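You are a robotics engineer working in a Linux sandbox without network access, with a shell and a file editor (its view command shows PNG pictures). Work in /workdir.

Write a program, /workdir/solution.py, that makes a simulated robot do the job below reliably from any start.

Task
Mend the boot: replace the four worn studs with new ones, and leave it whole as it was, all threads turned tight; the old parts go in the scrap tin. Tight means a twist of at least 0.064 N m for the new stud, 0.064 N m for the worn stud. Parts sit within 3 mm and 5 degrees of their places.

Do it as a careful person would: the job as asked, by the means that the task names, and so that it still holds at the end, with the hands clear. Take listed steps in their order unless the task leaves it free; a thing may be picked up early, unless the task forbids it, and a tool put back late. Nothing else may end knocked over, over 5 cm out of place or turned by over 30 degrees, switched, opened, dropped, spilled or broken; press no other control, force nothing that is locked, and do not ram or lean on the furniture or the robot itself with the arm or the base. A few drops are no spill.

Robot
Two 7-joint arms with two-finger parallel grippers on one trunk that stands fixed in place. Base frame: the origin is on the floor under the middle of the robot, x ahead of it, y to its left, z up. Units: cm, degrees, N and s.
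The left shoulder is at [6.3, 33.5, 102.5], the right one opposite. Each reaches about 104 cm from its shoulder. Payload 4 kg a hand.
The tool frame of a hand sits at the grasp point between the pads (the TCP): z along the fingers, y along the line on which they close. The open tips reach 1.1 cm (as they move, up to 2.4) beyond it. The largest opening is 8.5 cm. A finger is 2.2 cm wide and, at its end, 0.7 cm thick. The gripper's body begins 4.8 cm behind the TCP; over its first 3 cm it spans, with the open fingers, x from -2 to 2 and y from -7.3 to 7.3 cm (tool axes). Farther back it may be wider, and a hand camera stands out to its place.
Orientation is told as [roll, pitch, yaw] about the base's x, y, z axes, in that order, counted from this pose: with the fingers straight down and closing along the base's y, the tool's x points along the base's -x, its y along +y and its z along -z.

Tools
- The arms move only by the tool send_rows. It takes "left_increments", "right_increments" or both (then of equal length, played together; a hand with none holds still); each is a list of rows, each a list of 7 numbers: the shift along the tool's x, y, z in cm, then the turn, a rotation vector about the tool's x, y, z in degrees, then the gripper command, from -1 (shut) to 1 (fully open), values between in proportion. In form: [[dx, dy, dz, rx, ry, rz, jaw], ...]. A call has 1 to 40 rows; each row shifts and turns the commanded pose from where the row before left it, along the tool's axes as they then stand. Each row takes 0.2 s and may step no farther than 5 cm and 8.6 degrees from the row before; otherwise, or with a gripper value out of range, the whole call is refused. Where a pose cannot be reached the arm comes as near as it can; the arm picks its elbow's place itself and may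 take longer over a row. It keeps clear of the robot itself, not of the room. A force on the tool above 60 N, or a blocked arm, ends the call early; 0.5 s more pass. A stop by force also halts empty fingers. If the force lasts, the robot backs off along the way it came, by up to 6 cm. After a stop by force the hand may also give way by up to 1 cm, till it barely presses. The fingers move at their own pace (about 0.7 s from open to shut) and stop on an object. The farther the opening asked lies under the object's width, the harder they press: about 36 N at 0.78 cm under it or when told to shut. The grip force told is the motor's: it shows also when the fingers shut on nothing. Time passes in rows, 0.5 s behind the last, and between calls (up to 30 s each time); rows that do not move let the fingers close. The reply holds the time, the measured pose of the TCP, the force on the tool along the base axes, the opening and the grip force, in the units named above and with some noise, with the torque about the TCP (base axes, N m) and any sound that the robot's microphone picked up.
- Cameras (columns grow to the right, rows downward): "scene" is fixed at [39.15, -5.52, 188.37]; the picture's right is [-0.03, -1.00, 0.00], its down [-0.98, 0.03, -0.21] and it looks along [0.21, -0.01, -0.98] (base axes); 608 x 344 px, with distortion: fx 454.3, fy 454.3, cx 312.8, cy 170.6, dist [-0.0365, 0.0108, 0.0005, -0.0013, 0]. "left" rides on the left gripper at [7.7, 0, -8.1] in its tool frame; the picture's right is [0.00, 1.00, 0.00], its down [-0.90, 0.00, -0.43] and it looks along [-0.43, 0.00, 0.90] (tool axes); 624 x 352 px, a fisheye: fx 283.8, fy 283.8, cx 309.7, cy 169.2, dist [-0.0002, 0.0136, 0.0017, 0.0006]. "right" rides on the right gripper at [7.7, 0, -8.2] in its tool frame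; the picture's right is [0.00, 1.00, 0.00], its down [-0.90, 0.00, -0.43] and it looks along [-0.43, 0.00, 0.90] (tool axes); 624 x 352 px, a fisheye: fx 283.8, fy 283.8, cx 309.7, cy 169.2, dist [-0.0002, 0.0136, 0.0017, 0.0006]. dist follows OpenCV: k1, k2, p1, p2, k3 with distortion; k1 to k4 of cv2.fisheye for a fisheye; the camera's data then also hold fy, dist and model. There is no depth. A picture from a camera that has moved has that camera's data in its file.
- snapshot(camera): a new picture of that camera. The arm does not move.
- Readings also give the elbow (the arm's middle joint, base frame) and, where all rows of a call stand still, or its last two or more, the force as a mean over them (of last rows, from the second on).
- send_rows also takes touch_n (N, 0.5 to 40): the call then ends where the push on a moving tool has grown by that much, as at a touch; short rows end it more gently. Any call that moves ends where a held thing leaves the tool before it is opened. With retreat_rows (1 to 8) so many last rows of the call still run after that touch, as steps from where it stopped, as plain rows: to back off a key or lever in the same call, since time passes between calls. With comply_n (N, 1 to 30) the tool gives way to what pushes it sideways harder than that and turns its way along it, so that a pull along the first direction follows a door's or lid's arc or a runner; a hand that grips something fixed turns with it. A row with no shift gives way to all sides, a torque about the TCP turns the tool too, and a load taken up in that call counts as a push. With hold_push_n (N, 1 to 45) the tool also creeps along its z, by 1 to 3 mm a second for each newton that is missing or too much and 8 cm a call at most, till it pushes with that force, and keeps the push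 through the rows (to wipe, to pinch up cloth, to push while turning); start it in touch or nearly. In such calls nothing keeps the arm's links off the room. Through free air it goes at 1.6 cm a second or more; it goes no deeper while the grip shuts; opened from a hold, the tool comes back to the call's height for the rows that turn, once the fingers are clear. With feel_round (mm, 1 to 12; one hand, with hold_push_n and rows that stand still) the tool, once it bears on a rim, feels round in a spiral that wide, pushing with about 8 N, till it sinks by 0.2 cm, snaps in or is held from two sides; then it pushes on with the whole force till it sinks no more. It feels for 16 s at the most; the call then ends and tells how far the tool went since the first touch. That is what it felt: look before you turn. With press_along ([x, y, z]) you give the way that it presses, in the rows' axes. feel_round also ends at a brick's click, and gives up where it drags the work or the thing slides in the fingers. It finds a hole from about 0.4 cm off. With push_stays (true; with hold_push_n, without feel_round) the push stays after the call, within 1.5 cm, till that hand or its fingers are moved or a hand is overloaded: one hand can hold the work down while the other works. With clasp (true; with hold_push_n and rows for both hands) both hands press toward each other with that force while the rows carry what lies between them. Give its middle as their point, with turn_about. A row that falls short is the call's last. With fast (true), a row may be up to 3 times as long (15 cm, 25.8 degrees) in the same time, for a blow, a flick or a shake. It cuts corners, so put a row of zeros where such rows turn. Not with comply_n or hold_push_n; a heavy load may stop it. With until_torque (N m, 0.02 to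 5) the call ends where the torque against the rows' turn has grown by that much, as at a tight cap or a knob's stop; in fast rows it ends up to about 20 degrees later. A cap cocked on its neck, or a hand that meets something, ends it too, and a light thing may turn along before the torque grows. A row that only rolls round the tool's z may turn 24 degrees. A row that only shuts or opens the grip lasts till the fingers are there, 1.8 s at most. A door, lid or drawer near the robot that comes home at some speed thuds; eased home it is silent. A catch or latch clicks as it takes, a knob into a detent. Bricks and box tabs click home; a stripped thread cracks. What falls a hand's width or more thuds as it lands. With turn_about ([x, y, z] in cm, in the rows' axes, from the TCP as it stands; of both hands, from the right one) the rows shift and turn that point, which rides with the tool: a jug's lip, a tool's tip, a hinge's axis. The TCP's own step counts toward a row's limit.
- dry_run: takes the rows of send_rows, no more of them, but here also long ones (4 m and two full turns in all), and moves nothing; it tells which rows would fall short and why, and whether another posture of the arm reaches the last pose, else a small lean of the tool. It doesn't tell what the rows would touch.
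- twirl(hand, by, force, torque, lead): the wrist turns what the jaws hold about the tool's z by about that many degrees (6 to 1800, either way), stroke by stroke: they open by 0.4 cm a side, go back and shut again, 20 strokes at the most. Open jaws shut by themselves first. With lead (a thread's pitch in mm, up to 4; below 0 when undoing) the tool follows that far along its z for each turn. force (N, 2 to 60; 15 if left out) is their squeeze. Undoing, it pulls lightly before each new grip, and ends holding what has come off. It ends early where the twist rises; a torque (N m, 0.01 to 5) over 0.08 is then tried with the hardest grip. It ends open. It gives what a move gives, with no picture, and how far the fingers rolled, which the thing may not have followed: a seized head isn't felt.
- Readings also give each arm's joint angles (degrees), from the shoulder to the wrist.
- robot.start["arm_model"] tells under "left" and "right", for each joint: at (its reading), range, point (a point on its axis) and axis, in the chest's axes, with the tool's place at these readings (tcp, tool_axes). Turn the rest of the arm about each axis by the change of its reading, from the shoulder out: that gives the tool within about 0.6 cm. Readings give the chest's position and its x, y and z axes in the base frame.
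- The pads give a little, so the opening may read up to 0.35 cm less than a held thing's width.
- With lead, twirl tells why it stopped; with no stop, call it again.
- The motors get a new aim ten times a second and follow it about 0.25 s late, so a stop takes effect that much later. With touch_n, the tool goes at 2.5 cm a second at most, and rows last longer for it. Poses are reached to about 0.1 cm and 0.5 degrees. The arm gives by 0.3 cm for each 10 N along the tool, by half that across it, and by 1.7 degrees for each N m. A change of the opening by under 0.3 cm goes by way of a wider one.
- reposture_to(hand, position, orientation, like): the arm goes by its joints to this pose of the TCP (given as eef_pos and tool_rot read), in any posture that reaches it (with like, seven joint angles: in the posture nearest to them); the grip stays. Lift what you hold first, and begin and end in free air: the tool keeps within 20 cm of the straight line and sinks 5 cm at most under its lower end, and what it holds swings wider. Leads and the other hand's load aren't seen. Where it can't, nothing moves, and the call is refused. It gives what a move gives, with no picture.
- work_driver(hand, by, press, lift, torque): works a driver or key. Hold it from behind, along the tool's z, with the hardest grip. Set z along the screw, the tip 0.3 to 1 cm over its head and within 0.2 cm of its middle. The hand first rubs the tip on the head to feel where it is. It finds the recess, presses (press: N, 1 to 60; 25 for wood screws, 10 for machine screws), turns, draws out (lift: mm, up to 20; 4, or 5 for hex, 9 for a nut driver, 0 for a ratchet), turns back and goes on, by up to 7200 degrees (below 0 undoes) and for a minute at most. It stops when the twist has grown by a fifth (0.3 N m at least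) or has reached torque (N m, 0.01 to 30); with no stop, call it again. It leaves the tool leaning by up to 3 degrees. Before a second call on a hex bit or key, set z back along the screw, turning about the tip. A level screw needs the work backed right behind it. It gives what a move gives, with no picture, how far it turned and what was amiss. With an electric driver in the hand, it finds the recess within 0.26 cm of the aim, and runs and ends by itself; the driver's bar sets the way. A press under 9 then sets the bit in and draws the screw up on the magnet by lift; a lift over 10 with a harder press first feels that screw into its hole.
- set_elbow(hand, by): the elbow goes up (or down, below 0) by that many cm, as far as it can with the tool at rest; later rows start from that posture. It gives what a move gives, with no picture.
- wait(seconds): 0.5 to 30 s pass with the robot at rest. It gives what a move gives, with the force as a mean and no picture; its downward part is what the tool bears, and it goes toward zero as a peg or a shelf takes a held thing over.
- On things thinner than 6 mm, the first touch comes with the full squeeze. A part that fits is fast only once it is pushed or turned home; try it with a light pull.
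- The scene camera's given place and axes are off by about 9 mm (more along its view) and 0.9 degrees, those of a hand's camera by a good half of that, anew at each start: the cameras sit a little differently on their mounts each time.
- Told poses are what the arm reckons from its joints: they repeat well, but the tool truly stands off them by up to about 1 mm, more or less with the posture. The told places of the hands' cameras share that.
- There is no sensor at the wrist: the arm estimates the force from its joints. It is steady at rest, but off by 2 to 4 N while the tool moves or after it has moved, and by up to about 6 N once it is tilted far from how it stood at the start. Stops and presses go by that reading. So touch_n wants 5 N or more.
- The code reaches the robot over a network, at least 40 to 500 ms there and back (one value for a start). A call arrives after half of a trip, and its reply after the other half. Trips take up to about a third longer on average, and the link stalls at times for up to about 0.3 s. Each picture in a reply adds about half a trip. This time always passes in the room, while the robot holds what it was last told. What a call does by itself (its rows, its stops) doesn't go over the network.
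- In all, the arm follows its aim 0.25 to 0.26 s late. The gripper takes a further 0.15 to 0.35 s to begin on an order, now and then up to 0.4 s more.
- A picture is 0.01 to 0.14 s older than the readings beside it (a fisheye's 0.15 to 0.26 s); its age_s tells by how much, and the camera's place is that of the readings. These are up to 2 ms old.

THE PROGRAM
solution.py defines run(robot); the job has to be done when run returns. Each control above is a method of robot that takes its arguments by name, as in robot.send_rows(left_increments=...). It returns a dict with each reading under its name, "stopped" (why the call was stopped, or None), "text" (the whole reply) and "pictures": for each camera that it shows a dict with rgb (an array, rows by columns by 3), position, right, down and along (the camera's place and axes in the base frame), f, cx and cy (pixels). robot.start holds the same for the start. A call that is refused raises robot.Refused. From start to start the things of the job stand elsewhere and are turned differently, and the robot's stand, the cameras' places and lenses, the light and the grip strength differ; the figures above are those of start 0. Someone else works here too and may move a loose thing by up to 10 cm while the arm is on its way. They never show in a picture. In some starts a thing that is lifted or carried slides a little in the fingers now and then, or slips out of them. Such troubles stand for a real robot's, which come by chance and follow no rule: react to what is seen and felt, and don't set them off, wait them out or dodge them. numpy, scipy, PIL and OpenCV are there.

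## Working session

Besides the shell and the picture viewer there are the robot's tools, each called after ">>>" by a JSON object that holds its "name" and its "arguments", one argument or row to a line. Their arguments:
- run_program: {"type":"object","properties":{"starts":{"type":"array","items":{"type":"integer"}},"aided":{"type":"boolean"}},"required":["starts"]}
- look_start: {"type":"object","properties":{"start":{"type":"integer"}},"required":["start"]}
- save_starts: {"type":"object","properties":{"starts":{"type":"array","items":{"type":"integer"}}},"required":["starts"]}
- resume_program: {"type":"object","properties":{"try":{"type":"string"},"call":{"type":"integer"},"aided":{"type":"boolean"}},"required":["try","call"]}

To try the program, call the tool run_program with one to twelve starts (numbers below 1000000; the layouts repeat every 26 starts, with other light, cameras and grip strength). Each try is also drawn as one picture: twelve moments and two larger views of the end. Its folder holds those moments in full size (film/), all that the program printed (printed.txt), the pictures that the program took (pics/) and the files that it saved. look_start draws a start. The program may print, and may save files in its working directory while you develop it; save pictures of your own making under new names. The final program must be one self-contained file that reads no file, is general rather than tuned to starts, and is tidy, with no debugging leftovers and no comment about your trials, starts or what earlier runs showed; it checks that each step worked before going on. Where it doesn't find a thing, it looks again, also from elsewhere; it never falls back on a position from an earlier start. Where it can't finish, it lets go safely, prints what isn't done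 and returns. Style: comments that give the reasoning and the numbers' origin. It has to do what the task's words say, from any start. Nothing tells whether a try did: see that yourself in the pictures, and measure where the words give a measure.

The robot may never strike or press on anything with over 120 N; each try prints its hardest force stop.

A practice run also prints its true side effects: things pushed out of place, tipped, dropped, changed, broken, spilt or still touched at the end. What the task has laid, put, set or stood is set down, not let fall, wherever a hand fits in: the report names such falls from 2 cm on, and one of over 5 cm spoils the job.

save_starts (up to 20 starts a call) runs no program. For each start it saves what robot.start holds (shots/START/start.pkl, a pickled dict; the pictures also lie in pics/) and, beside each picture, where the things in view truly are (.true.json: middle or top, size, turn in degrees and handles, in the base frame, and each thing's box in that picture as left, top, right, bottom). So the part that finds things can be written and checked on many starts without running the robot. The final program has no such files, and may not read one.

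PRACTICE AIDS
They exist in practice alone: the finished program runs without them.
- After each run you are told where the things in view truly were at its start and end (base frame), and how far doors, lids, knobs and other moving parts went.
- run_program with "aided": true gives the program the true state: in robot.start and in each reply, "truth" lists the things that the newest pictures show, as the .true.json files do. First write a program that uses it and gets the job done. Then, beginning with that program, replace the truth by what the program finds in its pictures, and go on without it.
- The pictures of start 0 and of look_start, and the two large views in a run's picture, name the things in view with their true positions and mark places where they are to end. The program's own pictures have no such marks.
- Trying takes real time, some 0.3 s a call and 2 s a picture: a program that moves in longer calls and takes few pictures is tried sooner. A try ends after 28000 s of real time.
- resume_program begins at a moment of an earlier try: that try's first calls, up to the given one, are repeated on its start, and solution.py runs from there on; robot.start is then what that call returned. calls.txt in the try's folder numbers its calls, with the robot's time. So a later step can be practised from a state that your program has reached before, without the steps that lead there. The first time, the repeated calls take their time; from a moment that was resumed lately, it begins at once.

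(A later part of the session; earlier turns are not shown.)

```bash
cd /workdir; cat dev/p3_see.py dev/p4_stud.py
```

```text
# ---------------------------------------------------------------- seeing the boot

RING = np.array([heading(a) for a in range(0, 360, 10)])
# Outlines as (radius, height over the seat): a worn stud, and the brass rim of an empty socket.
WORN = [(0.85, 0.0), (0.85, 0.8), (0.7, 1.07)]
SOCKET = [(0.47, 0.0)]


def warmth(rgb):
    """About -0.3 on the blue sole, 0 on grey and steel, +0.25 on brown, brass and wood, whatever the light."""
    return (rgb[..., 0] - rgb[..., 2]) / (rgb.sum(-1) + 20)


def is_blue(rgb):
    return (warmth(rgb) < -0.14) & (rgb[..., 2] > 1.18 * rgb[..., 1])


def is_green(rgb):
    return rgb[..., 1] - np.maximum(rgb[..., 0], rgb[..., 2]) > 0.09 * (rgb.sum(-1) + 20)


def is_wood(rgb):
    return (warmth(rgb) > 0.13) & (rgb[..., 0] > rgb[..., 1]) & (rgb[..., 1] > 0.62 * rgb[..., 0])


def is_brown(rgb):
    return (warmth(rgb) > 0.1) & (rgb[..., 0] > 1.15 * rgb[..., 1])


def soles_in(view, level):
    """The middles of the blue patches that are large enough to be the sole or a good part of it."""
    count, labels, stats, middles = cv2.connectedComponentsWithStats(is_blue(view.rgb).astype(np.uint8))
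    found = []
    for i in np.flatnonzero(stats[1:, 4] > 300) + 1:
        rows, columns = np.nonzero(labels == i)
        points = view.on_level(np.column_stack([columns, rows])[::5], level)
        area = cv2.contourArea(cv2.convexHull(points[:, :2].astype(np.float32)))
        # The whole sole covers some 250 square cm.
        if 70 < area < 450:
            found.append((abs(area - 250), points.mean(0)))
    return found


def outline_middle(view, seat, profile):
    """The middle (u, v) and the mean radius of the patch that a turned shape covers in the picture."""
    uv = view.pixels(np.vstack([RING * r + z * UP for r, z in profile]) + seat)
    x, y = uv[cv2.convexHull(uv.astype(np.float32), returnPoints=False)[:, 0]].T
    x1, y1 = np.roll(x, -1), np.roll(y, -1)
    cross = x * y1 - x1 * y
    return np.array([(x + x1) @ cross / (3 * cross.sum()), (y + y1) @ cross / (3 * cross.sum()),
                     np.sqrt(abs(cross.sum()) / 2 / np.pi)])


def brown_spots(view):
    """Middle and mean radius of each brown or brass patch that has blue all round it."""
    warm = warmth(view.rgb)
    count, labels, stats, _ = cv2.connectedComponentsWithStats((warm > 0).astype(np.uint8))
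    spots = []
    for i in np.flatnonzero((stats[:, 4] > 30) & (stats[:, 4] < 3000)):
        patch = ndimage.binary_fill_holes(labels == i).astype(np.uint8)
        near, core = cv2.dilate(patch, np.ones((7, 7))), cv2.erode(patch, np.ones((3, 3)))
        round_it, brown = warm[cv2.dilate(patch, np.ones((11, 11))) > near], np.percentile(warm[patch > 0], 65)
        if np.mean(round_it < -0.08) < 0.97 or brown < 0.08:
            continue
        share = (warm - np.median(round_it)) / (brown - np.median(round_it))
        m = cv2.moments(np.maximum(np.clip((share - 0.4) / 0.2, 0, 1) * near, core).astype(np.float32))
        spot = np.array([m["m10"] / m["m00"], m["m01"] / m["m00"], np.sqrt(m["m00"] / np.pi)])
        if view.inside(spot[:2], spot[2] + 4):
            spots.append(spot)
    return spots


def seats_in(view, level, profile):
    """The seats, at this height, of all things with that outline which the picture shows on the sole."""
    seats = []
    for spot in brown_spots(view):
        seat = view.on_level(spot[:2], level)
        for _ in range(3):
            due = outline_middle(view, seat, profile)
            seat = seat + view.on_level(spot[:2], level) - view.on_level(due[:2], level)
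        if 0.72 < spot[2] / due[2] < 1.3:
            seats.append(seat)
    return seats


def calibrate(views, seats):
    """Fit the camera's mount and the worn studs' seats to pictures from several poses.

    Returns the mount, the seats and the mean miss in pixels.
    """
    sightings = []
    for view in views:
        spots = brown_spots(view)
        for i, seat in enumerate(seats):
            due = outline_middle(view, seat, WORN)
            sightings += [(view, i, spot) for spot in spots
                          if np.linalg.norm(spot[:2] - due[:2]) < 2.4 * view.scale(seat) and 0.7 < spot[2] / due[2] < 1.3]

    def moved(x):
        return seats + np.column_stack([x[7:].reshape(-1, 2), np.full(len(seats), x[6])])

    def misses(x):
        at = moved(x)
        seen = [outline_middle(view.correct(x[:6]), at[i], WORN)[:2] - spot[:2] for view, i, spot in sightings]
        # The mount is off by about 0.5 cm and 0.01 rad, against 0.25 px of noise in a spot's middle.
        return np.concatenate(seen + [x[:3] * 0.5, x[3:6] * 25, x[6:] * 0.02])

    fit = least_squares(misses, np.zeros(7 + 2 * len(seats)), loss="soft_l1", f_scale=0.5,
                        x_scale=[1] * 3 + [0.05] * 3 + [1] * (1 + 2 * len(seats)))
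    enough = min(sum(i == k for _, i, _ in sightings) for k in range(len(seats))) >= 3
    return fit.x[:6], moved(fit.x), np.abs(fit.fun[:2 * len(sightings)]).mean() if enough else np.inf


def sample(view, points):
    """The colours that the picture shows at a grid of points, and where it shows them at all."""
    pixels = view.pixels(points).astype(np.float32)
    rgb = cv2.remap(view.rgb, pixels[..., 0], pixels[..., 1], cv2.INTER_LINEAR, borderMode=cv2.BORDER_REPLICATE)
    return rgb, view.shows(pixels)


def boot_follows(before, after, seat):
    """The share of the hand's lift between two pictures by which the sole beside the stud came along."""
    toward, sideways = unit(flat(before.tool[:, 0])), unit(flat(before.tool[:, 1]))
    x, y = np.meshgrid(np.arange(0.85, 2.4, 0.04), np.arange(-1.6, 1.6, 0.04))
    points = seat - 0.15 * UP + x[..., None] * toward + y[..., None] * sideways
    was, shown = sample(before, points)
    shown &= is_blue(was)

    def detail(rgb):
        return (cv2.GaussianBlur(rgb, (0, 0), 1) - cv2.GaussianBlur(rgb, (0, 0), 7))[shown]

    shares = np.linspace(-0.3, 1.3, 17)
    changes = [np.abs(detail(sample(after, points + k * (after.tip - before.tip))[0]) - detail(was)).sum() for k in shares]
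    return shares[np.argmin(changes)]




# ---------------------------------------------------------------- seeing a new stud

# A new stud as (radius, height over the foot of its stem): stem, fluted collar, cone, blunt end.
NEW = [(0.0, 0.0), (0.25, 0.0), (0.25, 0.6), (0.88, 0.6), (0.88, 1.47), (0.82, 1.47), (0.51, 2.6), (0.0, 2.6)]
COLLAR = 1.05       # the middle of the collar, where the pads take it: a stud's place is that of this point
# The tilts at which it can rest: on its stem, on stem and collar, on its side, on its blunt end.
UPRIGHT, SLANTED, LYING, HEADSTAND = 0.0, 36.0, 105.0, 180.0


def rest_height(tilt):
    """How high the collar's middle is over a surface that the stud touches at this tilt."""
    return max((COLLAR - z) * np.cos(np.radians(tilt)) + r * abs(np.sin(np.radians(tilt))) for r, z in NEW)


def pointing(toward, tilt):
    return turn(heading(toward + 90), tilt) @ UP


class Patch:
    """The pixels round a stud, and how well a stud in a given pose accounts for them.

    Bright steel shows whatever it mirrors, so only its shape is taken as known: each face gets
    a brightness that changes freely round the axis, fitted together with a smooth background.
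    """

    def __init__(self, view, place, reach=2.2):
        self.view = view
        half = int(reach * view.scale(place)) + 2
        corner = np.round(view.pixels(place)).astype(int) - half
        self.size = 2 * half + 1
        fine = (np.arange(2 * self.size) - 0.5) / 2
        self.rays = view.rays(np.stack(np.meshgrid(fine, fine), -1) + corner).reshape(-1, 3).astype(np.float32)
        grid = np.stack(np.meshgrid(np.arange(self.size), np.arange(self.size)), -1)
        self.used = view.shows(grid + corner) & (np.linalg.norm(grid - half, axis=-1) <= half)
        u, v = (grid + corner)[self.used].T
        # The weakest colour channel: steel is bright in it, the blue sole and the wood are not.
        self.seen = np.sqrt(view.rgb[v, u].min(-1))
        x, y = ((grid[self.used] - half) / half).T
        self.ground = np.column_stack([x * 0 + 1, x, y, x * x, x * y, y * y])
        self.plain = self.left_over(self.ground)

    def left_over(self, basis):
        normal = basis.T @ basis + np.diag([1e-6] * 6 + [0.3] * (basis.shape[1] - 6))
        return self.seen - basis @ np.linalg.solve(normal, basis.T @ self.seen)

    def faces(self, middle, axis):
        """Cast the rays: which of them meet the stud, on which face, and where in the stud's own axes."""
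        toward = self.view.place - middle
        across = unit(np.cross(axis, toward) + 1e-6)
        frame = np.column_stack([np.cross(across, axis), across, axis])
        o, d = toward @ frame + COLLAR * UP, self.rays @ frame
        near = np.flatnonzero((d @ (o - 1.3 * UP)) ** 2 > (o - 1.3 * UP) @ (o - 1.3 * UP) - 1.45 ** 2)
        d = d[near]
        nearest, face = np.full(len(d), 1e3), np.full(len(d), -1)
        dd, od = d[:, 0] ** 2 + d[:, 1] ** 2, o[0] * d[:, 0]
        for i, ((r0, z0), (r1, z1)) in enumerate(zip(NEW, NEW[1:])):
            if z1 == z0:
                t = (z0 - o[2]) / (d[:, 2] + 1e-9)
                hit = o[0] ** 2 + 2 * od * t + dd * t * t < max(r0, r1) ** 2
            else:
                slope = (r1 - r0) / (z1 - z0)
                r = r0 + slope * (o[2] - z0)
                a, b, c = dd - (slope * d[:, 2]) ** 2, od - r * slope * d[:, 2], o[0] ** 2 - r * r
                t = (-b - np.sqrt(np.abs(b * b - a * c))) / (a + 1e-12)
                hit = (b * b > a * c) & (np.abs(o[2] + t * d[:, 2] - (z0 + z1) / 2) < (z1 - z0) / 2)
            hit &= t < nearest
            nearest[hit], face[hit] = t[hit], i
        hit = face >= 0
        return near[hit], face[hit], o + d[hit] * nearest[hit, None]

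    def misfit(self, middle, axis):
        """What is left of the pixels after the best shading of a stud in this pose."""
        rays, face, at = self.faces(middle, axis)
        round_axis = np.degrees(np.arctan2(at[:, 1], at[:, 0]))

        def bands(marks):
            return [np.interp(round_axis, marks, one, period=360) for one in np.eye(len(marks))]

        cone, collar, end = (face == 4) | (face == 5), face == 3, face == 6
        shades = [cone * s for s in bands([-150, -100, -65, -40, -20, 0, 20, 40, 65, 100, 150]) + [at[:, 2] - 2]]
        shades += [collar * s for s in bands([-80, -50, -25, 0, 25, 50, 80])]
        shades += [end, end * at[:, 0], end * at[:, 1], face == 2, face < 2]
        fine = np.zeros((len(self.rays), len(shades)), np.float32)
        fine[rays] = np.stack(shades, -1)
        layers = cv2.resize(fine.reshape(2 * self.size, 2 * self.size, -1), None, fx=0.5, fy=0.5,
                            interpolation=cv2.INTER_AREA)
        return self.left_over(np.hstack([self.ground, cv2.GaussianBlur(layers, (5, 5), 0.7)[self.used]]))


def descend(misses, x, steps, rounds=8):
    """Gauss-Newton with slopes taken over whole steps, since a drawn outline moves pixel by pixel."""
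    x, steps = np.array(x, float), np.diag(steps)
    now = misses(x)
    for _ in range(rounds):
        slopes = np.column_stack([(misses(x + s) - misses(x - s)) / 2 for s in steps])
        move = np.clip(np.linalg.lstsq(slopes, -now, rcond=None)[0], -4, 4) @ steps
        tried = [(misses(x + k * move), k) for k in (0.5, 1, 2)]
        best, k = min(tried, key=lambda t: t[0] @ t[0])
        if best @ best > 0.998 * (now @ now):
            break
        x, now = x + k * move, best
    return x, now @ now


class Stud:
    """A loose stud: the middle of its collar, the heading and tilt of its cone, and the level that it rests on."""

    def __init__(self, middle, toward, tilt, level, doubt=0.0):
        self.middle, self.toward, self.tilt, self.level, self.doubt = middle, toward, tilt, level, doubt


def examine(views, place, level):
    """The pose of the new stud that these views show near this place.

    Its doubt is the largest share of a picture that the pose leaves unexplained.
    """
    views = [view for view in views if view.shows(view.pixels(place), 8)]
    if not views:
        raise Trouble("the stud is out of sight")
    patches = [Patch(view, place - 0.4 * UP) for view in views]

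    def pose(x):
        return np.array([x[0], x[1], level + rest_height(x[3])]), pointing(x[2], x[3])

    def misses(x):
        return np.concatenate([patch.misfit(*pose(x)) for patch in patches])

    def first_guess(toward, tilt):
        # The place is that of the brightest part: the end of a stud that stands, the middle of one that lies.
        ahead = 0.9 + 0.5 * np.cos(np.radians(min(tilt, 180 - tilt) * 2)) if tilt < 150 else -0.6
        bright = np.mean([view.on_level(view.pixels(place), level + rest_height(tilt) + ahead * np.cos(np.radians(tilt)))
                          for view in views], axis=0)
        return np.array([*(bright - ahead * pointing(toward, tilt))[:2], toward, tilt])

    def best_nearby(x, step):
        shifted = [x + [step * i, step * j, 0, 0] for i in (-1, 0, 1) for j in (-1, 0, 1)]
        return min(((np.sum(misses(x) ** 2), x) for x in shifted), key=lambda t: t[0])

    x = first_guess(0, UPRIGHT)
    for step in (0.6, 0.4, 0.2):
        x = best_nearby(x, step)[1]
    xy, left = descend(lambda xy: misses([*xy, 0, UPRIGHT]), x[:2], [0.05, 0.05])
    best = np.array([*xy, 0, UPRIGHT])
    # A tilted pose has two more ways to fit, so it has to fit clearly better.
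    least = 0.8 * left
    for tilt, headings, tries in ((SLANTED, 8, 2), (LYING, 8, 3), (HEADSTAND, 1, 1)):
        guesses = [best_nearby(first_guess(360 * i / headings, tilt), 0.35) for i in range(headings)]
        for _, x in sorted(guesses, key=lambda t: t[0])[:tries]:
            x, cost = descend(misses, x, [0.06, 0.06, 4, 4])
            if cost < least and abs(x[3]) > 20:
                best, least = x, cost
    doubt = max(np.sum(patch.misfit(*pose(best)) ** 2) / np.sum(patch.plain ** 2) for patch in patches)
    if best[3] not in (UPRIGHT, HEADSTAND):
        # The fitted tilt is off by up to 5 degrees; the resting tilts are known better than that.
        toward, tilt = bearing(pointing(*best[2:])), angle_between(pointing(*best[2:]), UP)
        best = [*best[:2], toward, min((SLANTED, LYING, HEADSTAND), key=lambda rest: abs(rest - tilt))]
    return Stud(pose(best)[0], best[2], best[3], level, doubt)
```

```bash
cd /workdir; cat dev/p5_bench.py dev/p6_plan.py
```

```text
# ---------------------------------------------------------------- the bench and what the hand must keep clear of

# Measured on the kit (cm). The boot's own axes start between the four seats, at their height:
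# u points to the toe, v to the side where the leaflet stands.
SEAT_LEVEL = 90.7                   # a first guess only; the pictures correct it
JACK = 15.7                         # the seats' height over the bench
SEATS = np.array([[-2.8, -2.7, 0], [-2.8, 2.9, 0], [2.8, -2.6, 0], [2.8, 2.4, 0]])      # middle pair, toe pair
# The boot as a row of posts: u, radius, and how far it hangs down under the seats.
BOOT = [(6.3, 4.2, 4.6), (3, 4.9, 5.5), (0, 5.1, 6.5), (-3, 5.1, 8), (-5.5, 4.9, 10), (-8, 4.6, 15.7),
        (-10, 4.4, 15.7), (-12, 4.2, 15.7), (-14.3, 4.2, 15.7), (-16.6, 4.1, 15.7)]
TIN, TIN_RIM, TIN_FLOOR = 12.0, 2.8, 0.4
BLOCK, BLOCK_TOP = 10.4, 1.8
FAINT = 0.9                         # studs stand out by 1.5 to 3, stains and glare by less than this
TRAVEL = 5.0                        # fingertips this far over the seats carry a stud clear of those on the heel


class Solid:
    """A box with rounded corners that may lean along its own y; without length and width it is a round post."""

    def __init__(self, middle, low, high, radius=0.0, half=(0.0, 0.0), yaw=0.0, slope=0.0):
        self.middle, self.low, self.high = np.array(middle, float), low, high
        self.radius, self.half, self.axes = radius, np.array(half), turn(UP, yaw)
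        self.drift = slope * self.axes[:, 1]

    def beside(self, points):
        upright = points - self.middle - self.drift * (points[..., 2:] - self.low)
        q = np.abs(upright @ self.axes[:, :2]) - self.half
        return np.linalg.norm(np.maximum(q, 0), axis=-1) + np.minimum(q.max(-1), 0) - self.radius

    def gap(self, points):
        beside, over = self.beside(points), np.maximum(self.low - points[..., 2], points[..., 2] - self.high)
        return np.hypot(np.maximum(beside, 0), np.maximum(over, 0)) + np.minimum(np.maximum(beside, over), 0)

    def shadow(self, eye, level):
        """Points whose hull is what the solid hides of that level from an eye above it."""
        rim = flat(self.middle) + (np.sign(RING) * [*self.half, 0] + RING * self.radius) @ self.axes.T
        rays = np.vstack([rim + z * UP + (z - self.low) * self.drift for z in (self.low, min(self.high, eye[2] - 2))]) - eye
        return eye + rays * (level - eye[2]) / rays[:, 2:]


def boot_axes(seats):
    """Put four seats in the order of SEATS. Returns them, the boot's axes and the worst miss (cm)."""
    fits = []
    for order in itertools.permutations(seats):
        seen = np.array(order) - np.mean(seats, axis=0)
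        axes = turn(UP, np.degrees(np.arctan2(np.cross(SEATS, seen)[:, 2].sum(), (SEATS * seen).sum())))
        fits.append((np.array(order), axes, np.linalg.norm(SEATS @ axes.T - seen, axis=1).max()))
    return min(fits, key=lambda fit: fit[2])


class Bench:
    """What stands where. The boot's place at the start is the origin of it all."""

    CELL = 0.15

    def __init__(self, seats):
        self.seats, self.axes, _ = boot_axes(seats)
        self.origin, self.yaw = self.seats.mean(0), bearing(self.axes[:, 0])
        self.level = self.origin[2] - JACK
        top = self.origin[2]
        # The model is good to some 0.3 cm and the boot has that much play on its jack: both are added.
        self.boot = [Solid(self.at(u, 0), top - hangs - 0.3, top + 0.3, radius + 0.5) for u, radius, hangs in BOOT]
        self.boot.append(Solid(self.at(-15.9, 0), top, top + 2.3, 1.2, (0, 2), self.yaw))
        self.boot.append(Solid(self.origin, top, top + 2.3, 1.2, (2.8, 2.8), self.yaw))
        self.jack = Solid(self.at(-6.9, 0), self.level, self.level + 1.3, 1.5, (12.1, 5.6), self.yaw)
        self.tin = self.block = self.leaflet = None
        self.things = []
        # The bench top from its left and front edges on, as far as a stud may have got.
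        u, v = np.meshgrid(np.arange(-42, 48, self.CELL), np.arange(-17.4, 25, self.CELL))
        self.ground = self.at(0, 0) + u[..., None] * self.axes[:, 0] + v[..., None] * self.axes[:, 1]

    def at(self, u, v, height=0.0):
        return self.origin + self.axes @ [u, v, height - JACK]

    def uv(self, point):
        return ((point - self.origin) @ self.axes)[:2]

    def furniture(self):
        return [solid for solid in (*self.boot, self.tin, self.block, self.leaflet) if solid]

    def map_of(self, view, height, solids=()):
        """The view laid on the ground plan at that height over the bench, and which cells it shows."""
        rgb, shown = sample(view, self.ground + height * UP)
        shown = shown.astype(np.uint8)
        for solid in solids:
            cells = (solid.shadow(view.place, self.level + height) - self.ground[0, 0]) @ self.axes[:, :2] / self.CELL
            cv2.fillConvexPoly(shown, cv2.convexHull(np.round(cells).astype(np.int32)), 0)
        return rgb, cv2.erode(shown, np.ones((5, 5))) > 0

    def patches(self, mask, least):
        """The places (x, y) of the cells of each patch of at least so many square cm, the largest first."""
        _, labels, stats, _ = cv2.connectedComponentsWithStats(mask.astype(np.uint8))
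        large = [i for i in np.argsort(-stats[:, 4]) if i and stats[i, 4] * self.CELL ** 2 > least]
        return [self.ground[labels == i][:, :2].astype(np.float32) for i in large]

    def square_in(self, views, colour, side, height):
        """The square thing of this colour and size, from the view that shows it best, or None."""
        best, least = None, 0.3 * side
        for view in views:
            rgb, shown = self.map_of(view, height)
            for cells in self.patches(colour(rgb) & shown, 0.5 * side ** 2):
                (x, y), sides, yaw = cv2.minAreaRect(cells)
                middle, axes, extra = np.array([x, y, self.level]), turn(UP, yaw)[:, :2], np.array(sides) - side
                away = (middle - view.place) @ axes
                # Seen at a slant, its near walls add to the outline; the far edges are true.
                middle += axes @ (np.sign(away) * np.maximum(extra, 0) / 2)
                miss = np.abs(extra).max() + height * np.linalg.norm(away) / (view.place[2] - self.level)
                if miss < least:
                    best, least = Solid(middle, self.level, self.level + height, 0.0, [side / 2] * 2, yaw), miss
        return best

    def leaflet_in(self, views):
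        """The leaflet, from the long front edge of the white patch behind the boot, or None."""
        maps = [self.map_of(view, 0.5, self.boot) for view in views]
        # Paper is some four times as bright as the bench; glare comes near that, but not in most views at once.
        white = sum(shown & (rgb.min(-1) > 2.1 * np.median(rgb[shown])) for rgb, shown in maps if shown.any())
        behind = (self.ground - self.origin) @ self.axes[:, 1] > 8
        paper = ((white > 0.6 * sum(shown for _, shown in maps)) & behind).astype(np.uint8)
        for cells in self.patches(cv2.morphologyEx(paper, cv2.MORPH_CLOSE, np.ones((7, 7))), 15):
            hull = np.pad(cv2.convexHull(cells)[:, 0], ((0, 0), (0, 1)))
            start, edge = max(zip(hull, np.roll(hull, -1, axis=0) - hull), key=lambda e: e[1] @ self.axes[:, 0])
            if edge @ self.axes[:, 0] > 8:
                along, back = unit(edge), np.cross(UP, unit(edge))
                corner = start + along * ((hull - start) @ along)[(hull - start) @ back < 1.5].min()
                # It is 38 cm wide and 27 high and leans back by 0.4 cm for each cm.
                return Solid(corner + 20 * along + 7 * back, self.level, self.level + 27.5, 0.5, (20, 7), bearing(edge), 0.4)
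        return None

    def small_things(self, views):
        """Blobs of a stud's size that stand out from plain bench all round: (strength, warmth, place), best first."""
        points = self.ground + 1.4 * UP
        radius = np.hypot(*np.mgrid[-20:21, -20:21]) * self.CELL
        disc, ring = (radius < 0.9).astype(np.float32), ((radius > 1.9) & (radius < 2.9)).astype(np.float32)
        sums = np.zeros((5,) + points.shape[:2])
        for view in views:
            rgb, shown = self.map_of(view, 1.4, self.furniture())
            tone = (16 * np.sqrt(rgb)).astype(np.uint8)
            odd = np.abs(tone.astype(np.float32) - cv2.medianBlur(tone, 31)).mean(-1) / 16
            # A near view has more pixels to a stud, and less of it hidden.
            weight = (30 / np.linalg.norm(points - view.place, axis=-1)) ** 4
            layers = (odd, disc), (np.ones_like(odd), disc), (odd, ring), (np.ones_like(odd), ring), (odd * warmth(rgb), disc)
            sums += [weight * cv2.filter2D(layer * shown, -1, shape / shape.sum()) for layer, shape in layers]
        strength = sums[0] / (sums[1] + 0.05) - 1.5 * sums[2] / (sums[3] + 0.01)
        peaks = (strength == ndimage.maximum_filter(strength, 15)) & (strength > 0.3)
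        found = zip(strength[peaks], sums[4][peaks] / sums[0][peaks], points[peaks])
        return sorted(found, key=lambda thing: -thing[0])

    def survey(self, views):
        """Find the tin, the block and all loose studs afresh."""
        self.tin = self.square_in(views, is_green, TIN, TIN_RIM) or self.tin
        self.block = self.square_in(views, is_wood, BLOCK, BLOCK_TOP) or self.block
        self.leaflet = self.leaflet or self.leaflet_in(views)
        self.things = self.small_things(views)

    def obstacles(self, but=None):
        """All that stands on the bench, but for the stud at that place. Of the tin only the walls count."""
        solids = [solid for solid in (*self.boot, self.jack, self.block, self.leaflet) if solid]
        for k in range(4 if self.tin else 0):
            yaw = bearing(self.tin.axes[:, 0]) + 90 * k
            solids.append(Solid(self.tin.middle + heading(yaw) * (TIN / 2 - 0.2), self.tin.low, self.tin.high,
                                0.4, (0, TIN / 2), yaw))
        # A stud that lies reaches 1.3 cm from its middle, one that stands is 2.6 cm high.
        return solids + [Solid(place, self.level, self.level + 2.7, 1.2) for strength, _, place in self.things
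                         if strength > FAINT and (but is None or np.linalg.norm(flat(place - but)) > 1.5)]


def hand_points():
    """Points all over the hand when it is open to take a stud: in tool axes, from between the fingertips."""
    # Boxes as ranges of x, of y and of the distance back from the tips, measured in pictures of the hand.
    pad = LOOSE / 2, LOOSE / 2 + 0.75
    boxes = [((-PAD, PAD), pad, (0, 3.7)), ((-PAD, PAD), (-pad[1], -pad[0]), (0, 3.7)),
             ((-1.4, 1.4), (-4.5, 4.5), (3.7, 6)), ((-2, 2), (-5.8, 5.8), (6, 7.2)), ((-2, 2), (-6.7, 6.7), (7.2, 11)),
             ((-5.7, -3.3), (-2, 2), (10.4, 14)), ((4, 10.6), (-1.6, 1.6), (10.3, 13.5)), ((4, 8.7), (-4.6, 4.6), (16, 22))]
    points = []
    for box in boxes:
        step = 0.6 if box[2][0] == 0 else 1.3
        points += itertools.product(*(np.linspace(a, b, int(np.ceil((b - a) / step)) + 1) for a, b in box))
    for back in np.arange(12, 38, 2.0):
        points += list(RING[::2] * (4.0 if back < 15 else 5.2) + back * UP)
    return np.array(points) * [1, 1, -1]


HAND = hand_points()


def clearance(poses, solids):
    """The least gap between the hand, in any of these poses, and the solids; gaps over 2 cm count as 2."""
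    points = np.vstack([tip + HAND @ axes.T for tip, axes in poses])
    return min(solid.gap(points[points[:, 2] < solid.high + 2]).min(initial=2.0) for solid in solids)


# ---------------------------------------------------------------- planning

LEAN = 39           # leaned farther, the pads' corners meet the bench before they are round a collar
DEPTH = 0.3         # the tips go this far past the collar's middle and so cover nearly all of it
LEAD = 0.08 / 360   # the thread's pitch is 0.8 mm: cm for each degree
THREAD = 1980       # degrees from the thread's start to its seat


class Strokes:
    """Turning a stud about its upright axis, from -1 to 1 of half a stroke; that way undoes it.

    A seat at the end of the arm's reach is worked with the wrist leaned toward the shoulder and
    swung round the stud like a crank. The pads lean in their own plane, so they still lie flat on it.
    """

    def __init__(self, arm, seat, lean, half):
        self.arm, self.yaw, self.lean, self.half = arm, arm.facing(seat), lean, half
        self.corner = PAD * np.sin(np.radians(lean))    # how much lower than its middle a pad then ends

    def pose(self, middle, share):
        axes = tool_axes(self.yaw + share * self.half, self.lean)
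        return middle + DEPTH * axes[:, 2], axes

    def sweep(self, middle, start, end, rise=0.0):
        # A row may turn 24 degrees if it only rolls, else 8.6.
        count = int(np.ceil(abs(end - start) * self.half / (8.4 if self.lean else 23.0)))
        poses = [self.pose(middle + t * rise * UP, start + t * (end - start)) for t in np.linspace(0, 1, count + 1)]
        stopped = self.arm.send(self.arm.line(*poses[0]) + poses[1:], rest=1)
        if stopped or abs(wrap(yaw_of(self.arm.axes) - self.yaw - end * self.half)) > 15:
            self.arm.take_aim()
            raise Trouble(f"the wrist did not get round ({stopped or 'out of reach'})")


def strokes_at(arm, seat):
    """The least leaned strokes with which that arm can work this seat, or None."""
    # Beyond 120 degrees either way the last joint nears its stop and the tool wanders.
    for lean, half in ((0, 120), (6, 70), (9, 65), (12, 55)):
        strokes = Strokes(arm, seat, lean, half)
        if all(arm.reaches(*strokes.pose(seat + COLLAR * UP, share)) for share in (-1, 0, 1)):
            return strokes
    return None


def ways_down(arm, bench, tip, axes):
    """Ways from travelling height to that pose: straight down, along the fingers, or in from the side."""
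    rise = bench.origin[2] + TRAVEL - tip[2]
    aside = 8 * unit(flat(tip - bench.at(np.clip(bench.uv(tip)[0], -16, 6), 0)))
    for shifts in ([rise * UP], [rise * axes[:, 2] / axes[2, 2]], [rise * UP + aside, 3 * UP + aside, 3 * UP]):
        # The hand travels upright, and well in front of the leaflet's top.
        top = tip + shifts[0] - bench.axes[:, 1] * max(0, bench.uv(tip + shifts[0])[1] - 9)
        start = top, arm.leaned_to_reach(top, tool_axes(yaw_of(axes)))
        yield [start] + arm.through([(tip + shift, axes) for shift in (*shifts, 0)], 1.5, start)


def best_way(arm, bench, solids, options):
    """Of options (cost, poses, note), the one that is best with its clearance counted in: (way, note), or None.

    The way leads to the option's first pose; any others are poses that the hand will need there next.
    """
    best, least = None, np.inf
    for cost, poses, note in sorted(options, key=lambda option: option[0]):
        if cost >= least:
            break
        if not all(arm.reaches(*pose) for pose in poses):
            continue
        there = clearance(poses, solids)
        if there < -0.25 or cost + tightness(there) >= least:
            continue
        for way in ways_down(arm, bench, *poses[0]):
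            gap = min(there, clearance(way, solids))
            if gap >= -0.25 and cost + tightness(gap) < least - 0.1 and all(arm.reaches(*pose) for pose in way):
                best, least = (way, note), cost + tightness(gap)
            if gap > there - 0.05:
                break
    return best


def tightness(gap):
    """The cost of a narrow gap. The solids hold a margin of about 0.3 cm, so one just under 0 is a last resort."""
    return max(0.0, 1.0 - gap) + 20 * max(0.0, 0.15 - gap)


class Hold:
    """How a stud is held: its tilt against the fingers, how far their tips are past its middle,
    and the tilt at which it is to be set down again (None if it can go straight to the boot)."""

    def __init__(self, tilt, depth, rest):
        self.tilt, self.depth, self.rest = tilt, depth, rest


def deepest(tilt, lean):
    """How far the tips can pass the middle of a stud at rest before a pad's corner is 0.7 mm from the bench."""
    return (rest_height(tilt) - PAD * abs(np.sin(np.radians(lean))) - 0.07) / np.cos(np.radians(lean))


def plan_pick(arm, bench, stud, wanted):
    """How to take this stud: (way, hold), or None. For the boot it must stand, and be held at the lean wanted.

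    The hand leans only in the plane of its pads, so they always lie flat on the collar. A stud that
    lies is stood up in steps: taken with the hand leaned one way, set down with it leaned the other.
    """
    if stud.tilt in (UPRIGHT, HEADSTAND):
        turns = [(arm.facing(stud.middle, roll), stud.tilt, abs(roll) / 300) for roll in range(-135, 136, 15)]
    else:
        turns = [(stud.toward, stud.tilt, 0), (stud.toward + 180, -stud.tilt, 0)]
    options = []
    for (yaw, tilt, cost), lean in itertools.product(turns, {wanted, *range(-LEAN, LEAN + 1, 3)}):
        hold = Hold(tilt - lean, DEPTH, None)
        if tilt != UPRIGHT or lean != wanted:
            rests = [side * rest for rest in (UPRIGHT, SLANTED, LYING) for side in (1, -1)
                     if abs(side * rest - hold.tilt) <= LEAN]
            if not rests:
                continue
            hold.rest = rests[0]
            hold.depth = min(0.45, deepest(tilt, lean), deepest(hold.rest, hold.rest - hold.tilt))
            cost += 3 + abs(hold.rest) / 12 + max(abs(lean), abs(hold.rest - hold.tilt)) / 20
        axes = tool_axes(yaw, lean)
        options.append((cost, [(stud.middle + hold.depth * axes[:, 2], axes)], hold))
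    return best_way(arm, bench, bench.obstacles(but=stud.middle), options)


def plan_rest(arm, bench, hold, level, place):
    """Where on the open bench to set a held stud down so that it can be taken better: (way, its middle), or None."""
    solids, options = bench.obstacles(but=place), []
    spots = np.array([bench.at(u, v) for u in range(-12, 45, 3) for v in range(-12, 10, 3)])
    room = np.min([solid.gap(spots + UP) for solid in solids], axis=0)
    for spot, free, roll in ((spot, free, roll) for spot, free in zip(spots, room) for roll in (-110, -80, 80, 110)):
        # A stud that topples rolls round in a circle of some 3 cm. Across the arm, leaning takes no reach.
        middle, yaw = flat(spot) + (level + rest_height(hold.rest)) * UP, arm.facing(spot, roll)
        leans = hold.rest - hold.tilt, np.clip(hold.rest, -LEAN + 3, LEAN - 3)
        poses = [(middle + hold.depth * axes[:, 2], axes) for axes in (tool_axes(yaw, lean) for lean in leans)]
        cost = np.linalg.norm(flat(spot - place)) / 40 + max(0, 7 - free) / 2 + abs(bench.uv(spot)[1] + 3) / 15
        if free > 3 and np.linalg.norm(flat(spot - arm.shoulder)) < arm.reach - 8:
            options.append((cost, poses, middle))
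    return best_way(arm, bench, solids, options)


def plan_scrap(arm, bench, taken):
    """A way to the tin's floor, away from the places already taken there: (way, that place), or None."""
    options = []
    for x, y in itertools.product((-2.5, 0, 2.5), repeat=2):
        spot = bench.tin.middle + bench.tin.axes @ [x, y, TIN_FLOOR]
        crowded = max(0.0, 2.5 - np.linalg.norm(flat(spot)[:2] - taken, axis=1).min(initial=9.0))
        for roll, lean in itertools.product((0, -25, 25, -50, 50, -90, 90), range(0, LEAN, 6)):
            # The stem ends 0.8 cm beyond the tips; it is let go 0.5 cm over the floor.
            pose = spot + 1.3 * UP, tool_axes(arm.facing(spot, roll), lean)
            options.append((2 * crowded + lean / 12 + abs(roll) / 100, [pose], spot))
    return best_way(arm, bench, bench.obstacles(), options)
```

```bash
cd /workdir; cat dev/p7_job.py
```

```text
# ---------------------------------------------------------------- the job

# Poses round the worn studs that pin a camera's mount down: roll, lean, and cm outward, across and up.
CALIBRATION = [(110, 0, -4, 3, 7), (60, 20, -3, 0, 5), (0, 0, -4, -3, 4),
               (0, 25, -3, 0, 4), (-60, 0, -5, 0, 8), (-110, -20, -4, 0, 5)]
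# Lookouts round the boot from which the whole bench is seen: u, v and lean.
LOOKOUTS = [(4, -17, 0), (-16, -16, 0), (-28, -2, 10), (-12, 9, 12), (8, 9, 12), (28, 8, 12), (28, -10, 0)]
# Twice the 0.064 N m that counts as tight, since the wrist only estimates its twist.
TORQUE = 0.13


class Job:

    def __init__(self, robot):
        self.robot = robot
        self.arms = [Arm(robot, "right"), Arm(robot, "left")]
        self.arm = None         # the arm that is over the bench; the other one is parked
        self.way = []           # the poses by which it came down from travelling height
        self.bench = None
        self.clutter = []       # blobs that were on the bench from the start
        self.refuted = []       # places where a closer look found no stud to take
        self.state = ["worn"] * 4
        self.scrapped = 0

    # -- getting about

    @staticmethod
    def parking(arm):
        """Beside the trunk, out of the other arm's way and well over the bench."""
        place = arm.shoulder + [26, -8 * arm.side, 8]
        return place, tool_axes(arm.facing(place, 110))

    def use(self, arm):
        if self.arm not in (None, arm):
            self.back_off()
            self.arm.go(*self.parking(self.arm))
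        self.arm = arm

    def back_off(self, opening=None):
        """Up to travelling height, along the way by which the hand came down."""
        higher = [pose for pose in self.way[::-1] if pose[0][2] > self.arm.tip[2] + 0.3]
        if self.way:
            self.arm.follow(higher or self.way[:1], opening)
        self.way = []

    def come_down(self, way, height, opening=None):
        """Along that way till the hand is so high over its end; by a short cut if it is near there already."""
        arm = self.arm
        upper = [pose for pose in way if pose[0][2] >= way[-1][0][2] + height - 0.01]
        if self.way and clearance(arm.line(*upper[-1], 1.5), self.bench.obstacles()) > 0.3:
            upper = upper[-1:]
        else:
            self.back_off()
            arm.go(*way[0], opening)
        self.way = way
        arm.follow(upper, opening, rest=2)

    def look_from(self, tip, axes):
        self.arm.go(tip, axes, rest=2)
        return self.arm.look()

    def close(self):
        self.arm.grip(FIRM)
        self.check_held()

    def holding(self):
        # A stud reads 1.7 to 1.8 cm between the pads, or up to 2.1 if it is caught aslant.
        return self.arm.opening <= FIRM and self.arm.width > FIRM + 0.25

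    def check_held(self):
        if not self.holding():
            raise Trouble("there is no stud between the fingers")

    # -- finding things

    def find_boot(self):
        """The four worn studs' seats, to within a centimetre or two."""
        views = [View(picture) for picture in self.robot.start["pictures"].values()]
        # The arms may start with their elbows anywhere; from here on they have them up.
        for arm in self.arms:
            arm.reposture(*self.parking(arm))
        views.append(View(self.robot.snapshot(camera="scene")["pictures"]["scene"]))
        soles = sorted((sole for view in views for sole in soles_in(view, SEAT_LEVEL)), key=lambda sole: sole[0])
        # If no picture shows it, search where a bench can be: ahead of the robot and to both sides.
        guesses = [place for _, place in soles if place[0] > 33][:3] + [55 * heading(a) + SEAT_LEVEL * UP for a in (0, 40, -40)]
        for guess in guesses:
            # The toe, and with it the work, lies to the right of the sole's middle.
            self.use(min(self.arms, key=lambda arm: np.linalg.norm(guess - [0, 10, 0] - arm.shoulder)))
            for roll in (60, -30, 10):
                view = self.look_from(guess + 15 * UP, tool_axes(self.arm.facing(guess, roll)))
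                for four in itertools.combinations(seats_in(view, SEAT_LEVEL, WORN), 4):
                    seats, _, miss = boot_axes(four)
                    if miss < 0.6:
                        return seats
                soles = [sole for sole in soles_in(view, SEAT_LEVEL) if sole[1][0] > 33]
                if not soles:
                    break
                guess = min(soles, key=lambda sole: sole[0])[1]
        raise Trouble("no boot with four worn studs was found")

    def calibrate(self, arm, seats):
        """Measure the seats and this arm's camera together: the sockets are only 0.5 cm wide."""
        self.use(arm)
        middle, views = seats.mean(0), []
        frame = turn(UP, bearing(middle - arm.shoulder))
        for poses in (CALIBRATION, [(-roll, lean, out, -across, up + 2) for roll, lean, out, across, up in CALIBRATION]):
            for roll, lean, *offset in poses:
                tip = middle + frame @ offset
                views.append(self.look_from(tip, tool_axes(arm.facing(tip, roll), lean)))
            mount, fitted, miss = calibrate(views, seats)
            if miss < 0.4:
                arm.mount, arm.seats = mount, boot_axes(fitted)[0]
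                log("cal", arm.hand, mount, miss, arm.seats)  #dbg
                return

    def survey(self):
        self.back_off()
        bench, views = self.bench, []
        lookouts = LOOKOUTS if bench.uv(self.arm.tip)[0] < 15 else LOOKOUTS[::-1]
        for u, v, lean in lookouts:
            tip, axes = bench.at(u, v, JACK + TRAVEL + 1), tool_axes(bench.yaw - 90, lean)
            if self.arm.reaches(tip, self.arm.leaned_to_reach(tip, axes)):
                views.append(self.look_from(tip, axes))
        bench.survey(views)
        log("survey", len(views), *[f"{s:.1f}/{w:.2f}@{bench.uv(p)[0]:.0f},{bench.uv(p)[1]:.0f}" for s, w, p in bench.things[:10]], bool(bench.tin), bool(bench.block), bool(bench.leaflet))  #dbg

    def likeliest(self, brown):
        """The place of the blob that is most likely a loose stud: a worn one (brown) or a new one."""
        def near(place, others):
            return sum(np.linalg.norm(place - other) < 1.5 for other in others)

        ranked = []
        for strength, warm, place in self.bench.things:
            u, v = self.bench.uv(place)
            # The new studs lie round the jack and the block; farther off are polish tins and daubers.
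            old = near(place, self.clutter) and (brown or u < -21 or not -16 < v < 14.5)
            if (warm > 0.09) == brown:
                ranked.append((min(strength, 2.5) - 1.5 * old - 0.8 * near(place, self.refuted), place))
        if not ranked:
            raise Trouble(f"no loose {'worn' if brown else 'new'} stud was found")
        return max(ranked, key=lambda thing: thing[0])[1]

    def choose_arm(self, index, place):
        """Take the arm that has to lean least at this seat and at that place. Returns its strokes for the seat."""
        def cost(strokes):
            arm = strokes.arm
            lean = angle_between(arm.leaned_to_reach(place, FINGERS_DOWN)[:, 2], -UP)
            return 2 * strokes.lean + lean + (0 if arm is self.arm else 8)

        able = [strokes_at(arm, arm.seats[index]) for arm in self.arms if arm.seats is not None]
        if not any(able):
            raise Trouble("neither arm can work this seat")
        strokes = min(filter(None, able), key=cost)
        self.use(strokes.arm)
        return strokes

    def find_seat(self, strokes, index, share, profile):
        """Hover over a seat and find the worn stud or the socket there: the boot has some play on its jack."""
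        arm, home = self.arm, self.arm.seats[index]
        self.back_off()
        axes = strokes.pose(home, share)[1]
        # The hand stands back a little, so that the camera looks past a stud that it holds.
        for back, side in ((1.5, 0), (3, 2), (3, -2)):
            view = self.look_from(home + (TRAVEL - 0.5) * UP - back * flat(axes[:, 0]) + side * axes[:, 1], axes)
            found = [seat for seat in seats_in(view, home[2], profile) if np.linalg.norm(seat - home) < 1.8]
            if found:
                self.way = [(found[0] + TRAVEL * UP, axes)]
                log("seat", index, found[0] - home, self.robot.boot())  #dbg
                return found[0], view
        return None, view

    # -- the worn studs

    def unscrew(self, index):
        strokes = self.choose_arm(index, self.bench.tin.middle + 2 * UP)
        arm, home = self.arm, self.arm.seats[index]
        # Half a turn more than the thread, in whole strokes: the stud comes free during the last one.
        count = int(np.ceil((THREAD + 180) / (2 * strokes.half)))
        arm.grip(LOOSE)
        seat, _ = self.find_seat(strokes, index, -1, WORN)
        if seat is None:
            if self.find_seat(strokes, index, -1, SOCKET)[0] is None:
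                raise Trouble("the worn stud was not seen in its seat")
            self.state[index] = "empty"
            return
        # The tips end 0.17 cm over the socket's boss; the stud stands 1.07 cm over it.
        middle = seat + (0.17 + DEPTH + strokes.corner) * UP
        rise = LEAD * 2 * strokes.half
        arm.settle(*strokes.pose(middle + 1.5 * UP, -1))
        arm.settle(*strokes.pose(middle, -1), step=1.0)
        for stroke in range(1, 2 * count):
            self.close()
            middle = self.homeward(middle, home)
            strokes.sweep(middle, -1, 1, rise)
            middle = middle + rise * UP * (stroke < count)
            if stroke >= count and self.comes_free(strokes, middle):
                self.state[index] = "empty"
                self.way = [(middle + TRAVEL * UP, arm.aim[1])]
                self.back_off()
                log("out", index, stroke, arm.width, self.robot.boot())  #dbg
                return
            arm.grip(LOOSE)
            strokes.sweep(middle, 1, -1)
            arm.trim()
        raise Trouble("the worn stud did not come free")

    @staticmethod
    def homeward(middle, home):
        """A step of at most 1 mm back to where the boot first stood, so that its small shifts do not add up."""
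        off = flat(home - middle)
        return middle + unit(off) * min(0.1, np.linalg.norm(off))

    def comes_free(self, strokes, middle):
        """Lift the held stud a little. The boot is too light to be felt, but it is seen to follow if they hang together."""
        arm = self.arm
        before = arm.look()
        arm.send([(arm.aim[0] + 0.25 * k * UP, arm.aim[1]) for k in (1, 2)], rest=2)
        follows = boot_follows(before, arm.look(), flat(middle) + arm.seats[0, 2] * UP)
        log("follows", follows, self.robot.near(middle))  #dbg
        if follows > 0.35:
            arm.send([(arm.aim[0] - 0.25 * k * UP, arm.aim[1]) for k in (1, 2)], rest=1)
        return follows <= 0.35

    def look_at_tin(self):
        """Find the tin afresh, for someone may have moved it. Returns the places in it that worn studs cover."""
        bench, arm = self.bench, self.arm
        self.back_off()
        for roll, out in ((0, -3), (50, -5), (-50, 0), (None, 0)):
            if roll is None:
                self.survey()
            tip = bench.tin.middle + (JACK + TRAVEL) * UP + out * unit(flat(bench.tin.middle - arm.shoulder))
            view = self.look_from(tip, tool_axes(arm.facing(tip, roll or 0), 10))
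            tin = bench.square_in([view], lambda rgb: is_green(rgb) | is_brown(rgb), TIN, TIN_RIM)
            if tin:
                bench.tin = tin
                rgb, shown = bench.map_of(view, TIN_FLOOR + 0.8, bench.boot)
                return bench.ground[shown & is_brown(rgb) & (tin.beside(bench.ground) < 0)][:, :2]
        raise Trouble("the scrap tin was not found")

    def scrap(self):
        """Lay the worn stud that the hand holds in the tin."""
        arm, bench = self.arm, self.bench
        for _ in range(4):
            taken = self.look_at_tin()
            self.check_held()
            plan = plan_scrap(arm, bench, taken)
            log("tin", bench.uv(bench.tin.middle), len(taken) * bench.CELL ** 2, plan and angle_between(plan[0][-1][1][:, 2], -UP))  #dbg
            if not plan:
                continue
            way, spot = plan
            self.come_down(way, TIN_RIM)
            rgb, shown = sample(arm.look(), spot + RING[None] * np.array([1.0, 2.0])[:, None, None])
            if shown.any() and np.mean((is_green(rgb) | is_brown(rgb))[shown]) > 0.5:
                self.come_down(way, 0.0)
                self.check_held()
                arm.grip(LOOSE)
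                self.scrapped += 1
                arm.look(); log("scrapped", self.robot.near(arm.tip, r=12))  #dbg
                self.back_off()
                return
        raise Trouble("no way into the scrap tin was found")

    # -- the new studs

    def inspect(self, place, wanted):
        """Come down over a blob, find the stud's pose there and plan how to take it: (stud, way, hold)."""
        arm, bench = self.arm, self.bench
        level = arm.seats[0, 2] - JACK
        stud, views, agreed = Stud(flat(place) + (level + COLLAR) * UP, 0.0, UPRIGHT, level), [], False
        for _ in range(5):
            plan = plan_pick(arm, bench, stud, wanted)
            if not plan:
                raise Trouble("no way to the new stud is clear")
            if agreed:
                return stud, *plan
            if not views:
                views.append(self.look_aslant(plan[0]))
            self.come_down(plan[0], 2.4, LOOSE)
            views.append(arm.look())
            seen = examine(views[-3:], flat(place) + (level + 1.6) * UP, level)
            log("seen", seen.middle, seen.tilt, seen.toward, seen.doubt, self.robot.near(seen.middle))  #dbg
            if seen.doubt > 0.6:
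                raise Trouble("no new stud is there")
            agreed = (seen.tilt == stud.tilt and np.linalg.norm(seen.middle - stud.middle) < 0.6
                      and (stud.tilt in (UPRIGHT, HEADSTAND) or abs(wrap(seen.toward - stud.toward)) < 12))
            stud = seen
        raise Trouble("the pictures of the new stud do not agree")

    def look_aslant(self, way):
        """A picture from part of the way down and off to one side, if there is room: it gives a second angle."""
        self.come_down(way, 7.0, LOOSE)
        arm, solids = self.arm, self.bench.obstacles()
        tip, axes = arm.aim
        for back, side in ((4, 4), (4, -4), (0, 5), (0, -5), (4, 0)):
            aside = tip - back * flat(axes[:, 0]) + side * axes[:, 1]
            if arm.reaches(aside, axes) and clearance(arm.line(aside, axes, 1.5), solids) > 0.8:
                return self.look_from(aside, axes)
        return arm.look()

    def pick(self, way):
        arm = self.arm
        self.come_down(way, 1.4, LOOSE)
        arm.settle(*way[-2], step=1.0)
        arm.settle(*way[-1], step=1.0)
        self.close()
        self.back_off()
        self.check_held()

    def set_down(self, way):
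        arm = self.arm
        self.come_down(way, 1.0)
        self.check_held()
        tip, axes = way[-1]
        arm.settle(tip + 0.4 * UP, axes)
        # 1 mm past where it should touch: the arm gives by that much for 3 N.
        arm.send([(tip + z * UP, axes) for z in (0.25, 0.1, 0.0, -0.1)], rest=2)
        arm.send([], LOOSE, rest=3)
        self.back_off()

    def fetch(self, index):
        """Get a new stud into a hand, in line with the strokes that are to drive it. Returns those."""
        place = None
        for _ in range(14):
            try:
                if place is None:
                    self.survey()
                    place = self.likeliest(brown=False)
                    strokes = self.choose_arm(index, place)
                stud, way, hold = self.inspect(place, strokes.lean)
                rest = hold.rest is not None and plan_rest(self.arm, self.bench, hold, stud.level, stud.middle)
                log("pick", self.bench.uv(stud.middle), hold.tilt, hold.depth, hold.rest, clearance(way, self.bench.obstacles(stud.middle)), rest and self.bench.uv(rest[1]))  #dbg
                if rest is None:
                    raise Trouble("there is no room to set the new stud down")
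                self.pick(way)
                self.bench.things = [thing for thing in self.bench.things if np.linalg.norm(flat(thing[2] - stud.middle)) > 1.5]
                if not rest:
                    return strokes
                self.set_down(rest[0])
                place = rest[1] + 0.5 * pointing(yaw_of(rest[0][-1][1]), hold.rest)
            except Trouble as trouble:
                log("TROUBLE", trouble)  #dbg
                self.refuted += [] if place is None else [flat(place) + (self.bench.level + 1.4) * UP]
                place = None
                self.back_off(LOOSE)
        raise Trouble("no new stud could be taken")

    def screw_in(self, index):
        strokes = self.fetch(index)
        arm, home = self.arm, self.arm.seats[index]
        seat, view = self.find_seat(strokes, index, 1, SOCKET)
        if seat is None:
            raise Trouble("the empty socket was not seen")
        self.check_held()
        log_held(self, view, strokes)  #dbg
        # The stem's foot meets the thread 0.1 cm under the rim; 0.15 cm farther the arm presses with 2 to 4 N.
        middle = seat + (COLLAR - 0.25) * UP
        arm.settle(*strokes.pose(middle + 0.7 * UP, 1))
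        arm.send([strokes.pose(middle + z * UP, 1) for z in (0.5, 0.35, 0.2, 0.1, 0.0)], rest=2)
        arm.look(); log("placed", arm.tip - seat, self.robot.near(seat), self.robot.boot())  #dbg
        self.check_held()
        self.state[index] = "loose"
        # The thread catches somewhere in the first turn. Own strokes are quick, but do not feel the seat;
        # the twirl does, but only with the fingers in line with the stud.
        turned, far = 0, THREAD + 400 if strokes.lean else THREAD - 100
        while True:
            press = 0.1 if 0 < turned < 600 else 0.0
            strokes.sweep(middle - press * UP, 1, -1, -LEAD * 2 * strokes.half)
            turned += 2 * strokes.half
            arm.grip(LOOSE)
            arm.look(); log("turned", turned, self.robot.near(seat), self.robot.boot())  #dbg
            middle = flat(middle) + (seat[2] + max(COLLAR - 0.2 - LEAD * turned, 0.25 + DEPTH + strokes.corner)) * UP
            strokes.sweep(middle, -1, 1 if turned < far else 0.3)
            arm.trim()
            if turned >= far:
                break
            self.close()
            if turned > 600:
                middle = self.homeward(middle, home)
        self.tighten(strokes, middle)
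        self.state[index] = "tight"
        self.way = [(middle + TRAVEL * UP, arm.aim[1])]
        self.back_off()

    def twirl(self, by):
        """Tighten by at most so many degrees. Returns whether the twist rose to TORQUE."""
        arm = self.arm
        arm.call("twirl", hand=arm.hand, by=by, force=15, torque=TORQUE, lead=3600 * LEAD)
        arm.take_aim()
        arm.opening = LOOSE
        arm.look(); log("twirled", by, arm.reading["text"][-110:].split("fingers")[-1].replace("\n", " "), self.robot.near(arm.tip), self.robot.boot())  #dbg
        return "torque asked for" in arm.reading["text"]

    def tighten(self, strokes, middle):
        """Turn till the twist rises; then a stroke in which the pads slip on the seated stud; then test the twist again."""
        arm = self.arm
        for _ in range(4):
            rose = strokes.lean or self.twirl(600)
            arm.settle(*strokes.pose(middle, 40 / strokes.half), LOOSE)
            self.close()
            strokes.sweep(middle, 40 / strokes.half, -20 / strokes.half)
            arm.grip(LOOSE)
            arm.look(); log("slipped", self.robot.near(arm.tip), self.robot.boot())  #dbg
            if rose and self.twirl(40):
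                return
        raise Trouble("the new stud does not get tight")

    # -- all of it

    def prepare(self):
        seats = self.find_boot()
        for arm in sorted(self.arms, key=lambda arm: arm is self.arm):
            if any(strokes_at(arm, seat) for seat in seats):
                self.calibrate(arm, seats)
        ready = [arm for arm in self.arms if arm.seats is not None]
        if not ready:
            raise Trouble("the seats could not be measured from any arm")
        self.use(self.arm if self.arm in ready else ready[0])
        self.bench = Bench(self.arm.seats)
        self.survey()
        self.clutter = [place for _, _, place in self.bench.things]
        if not self.bench.tin:
            raise Trouble("the scrap tin was not found")
```

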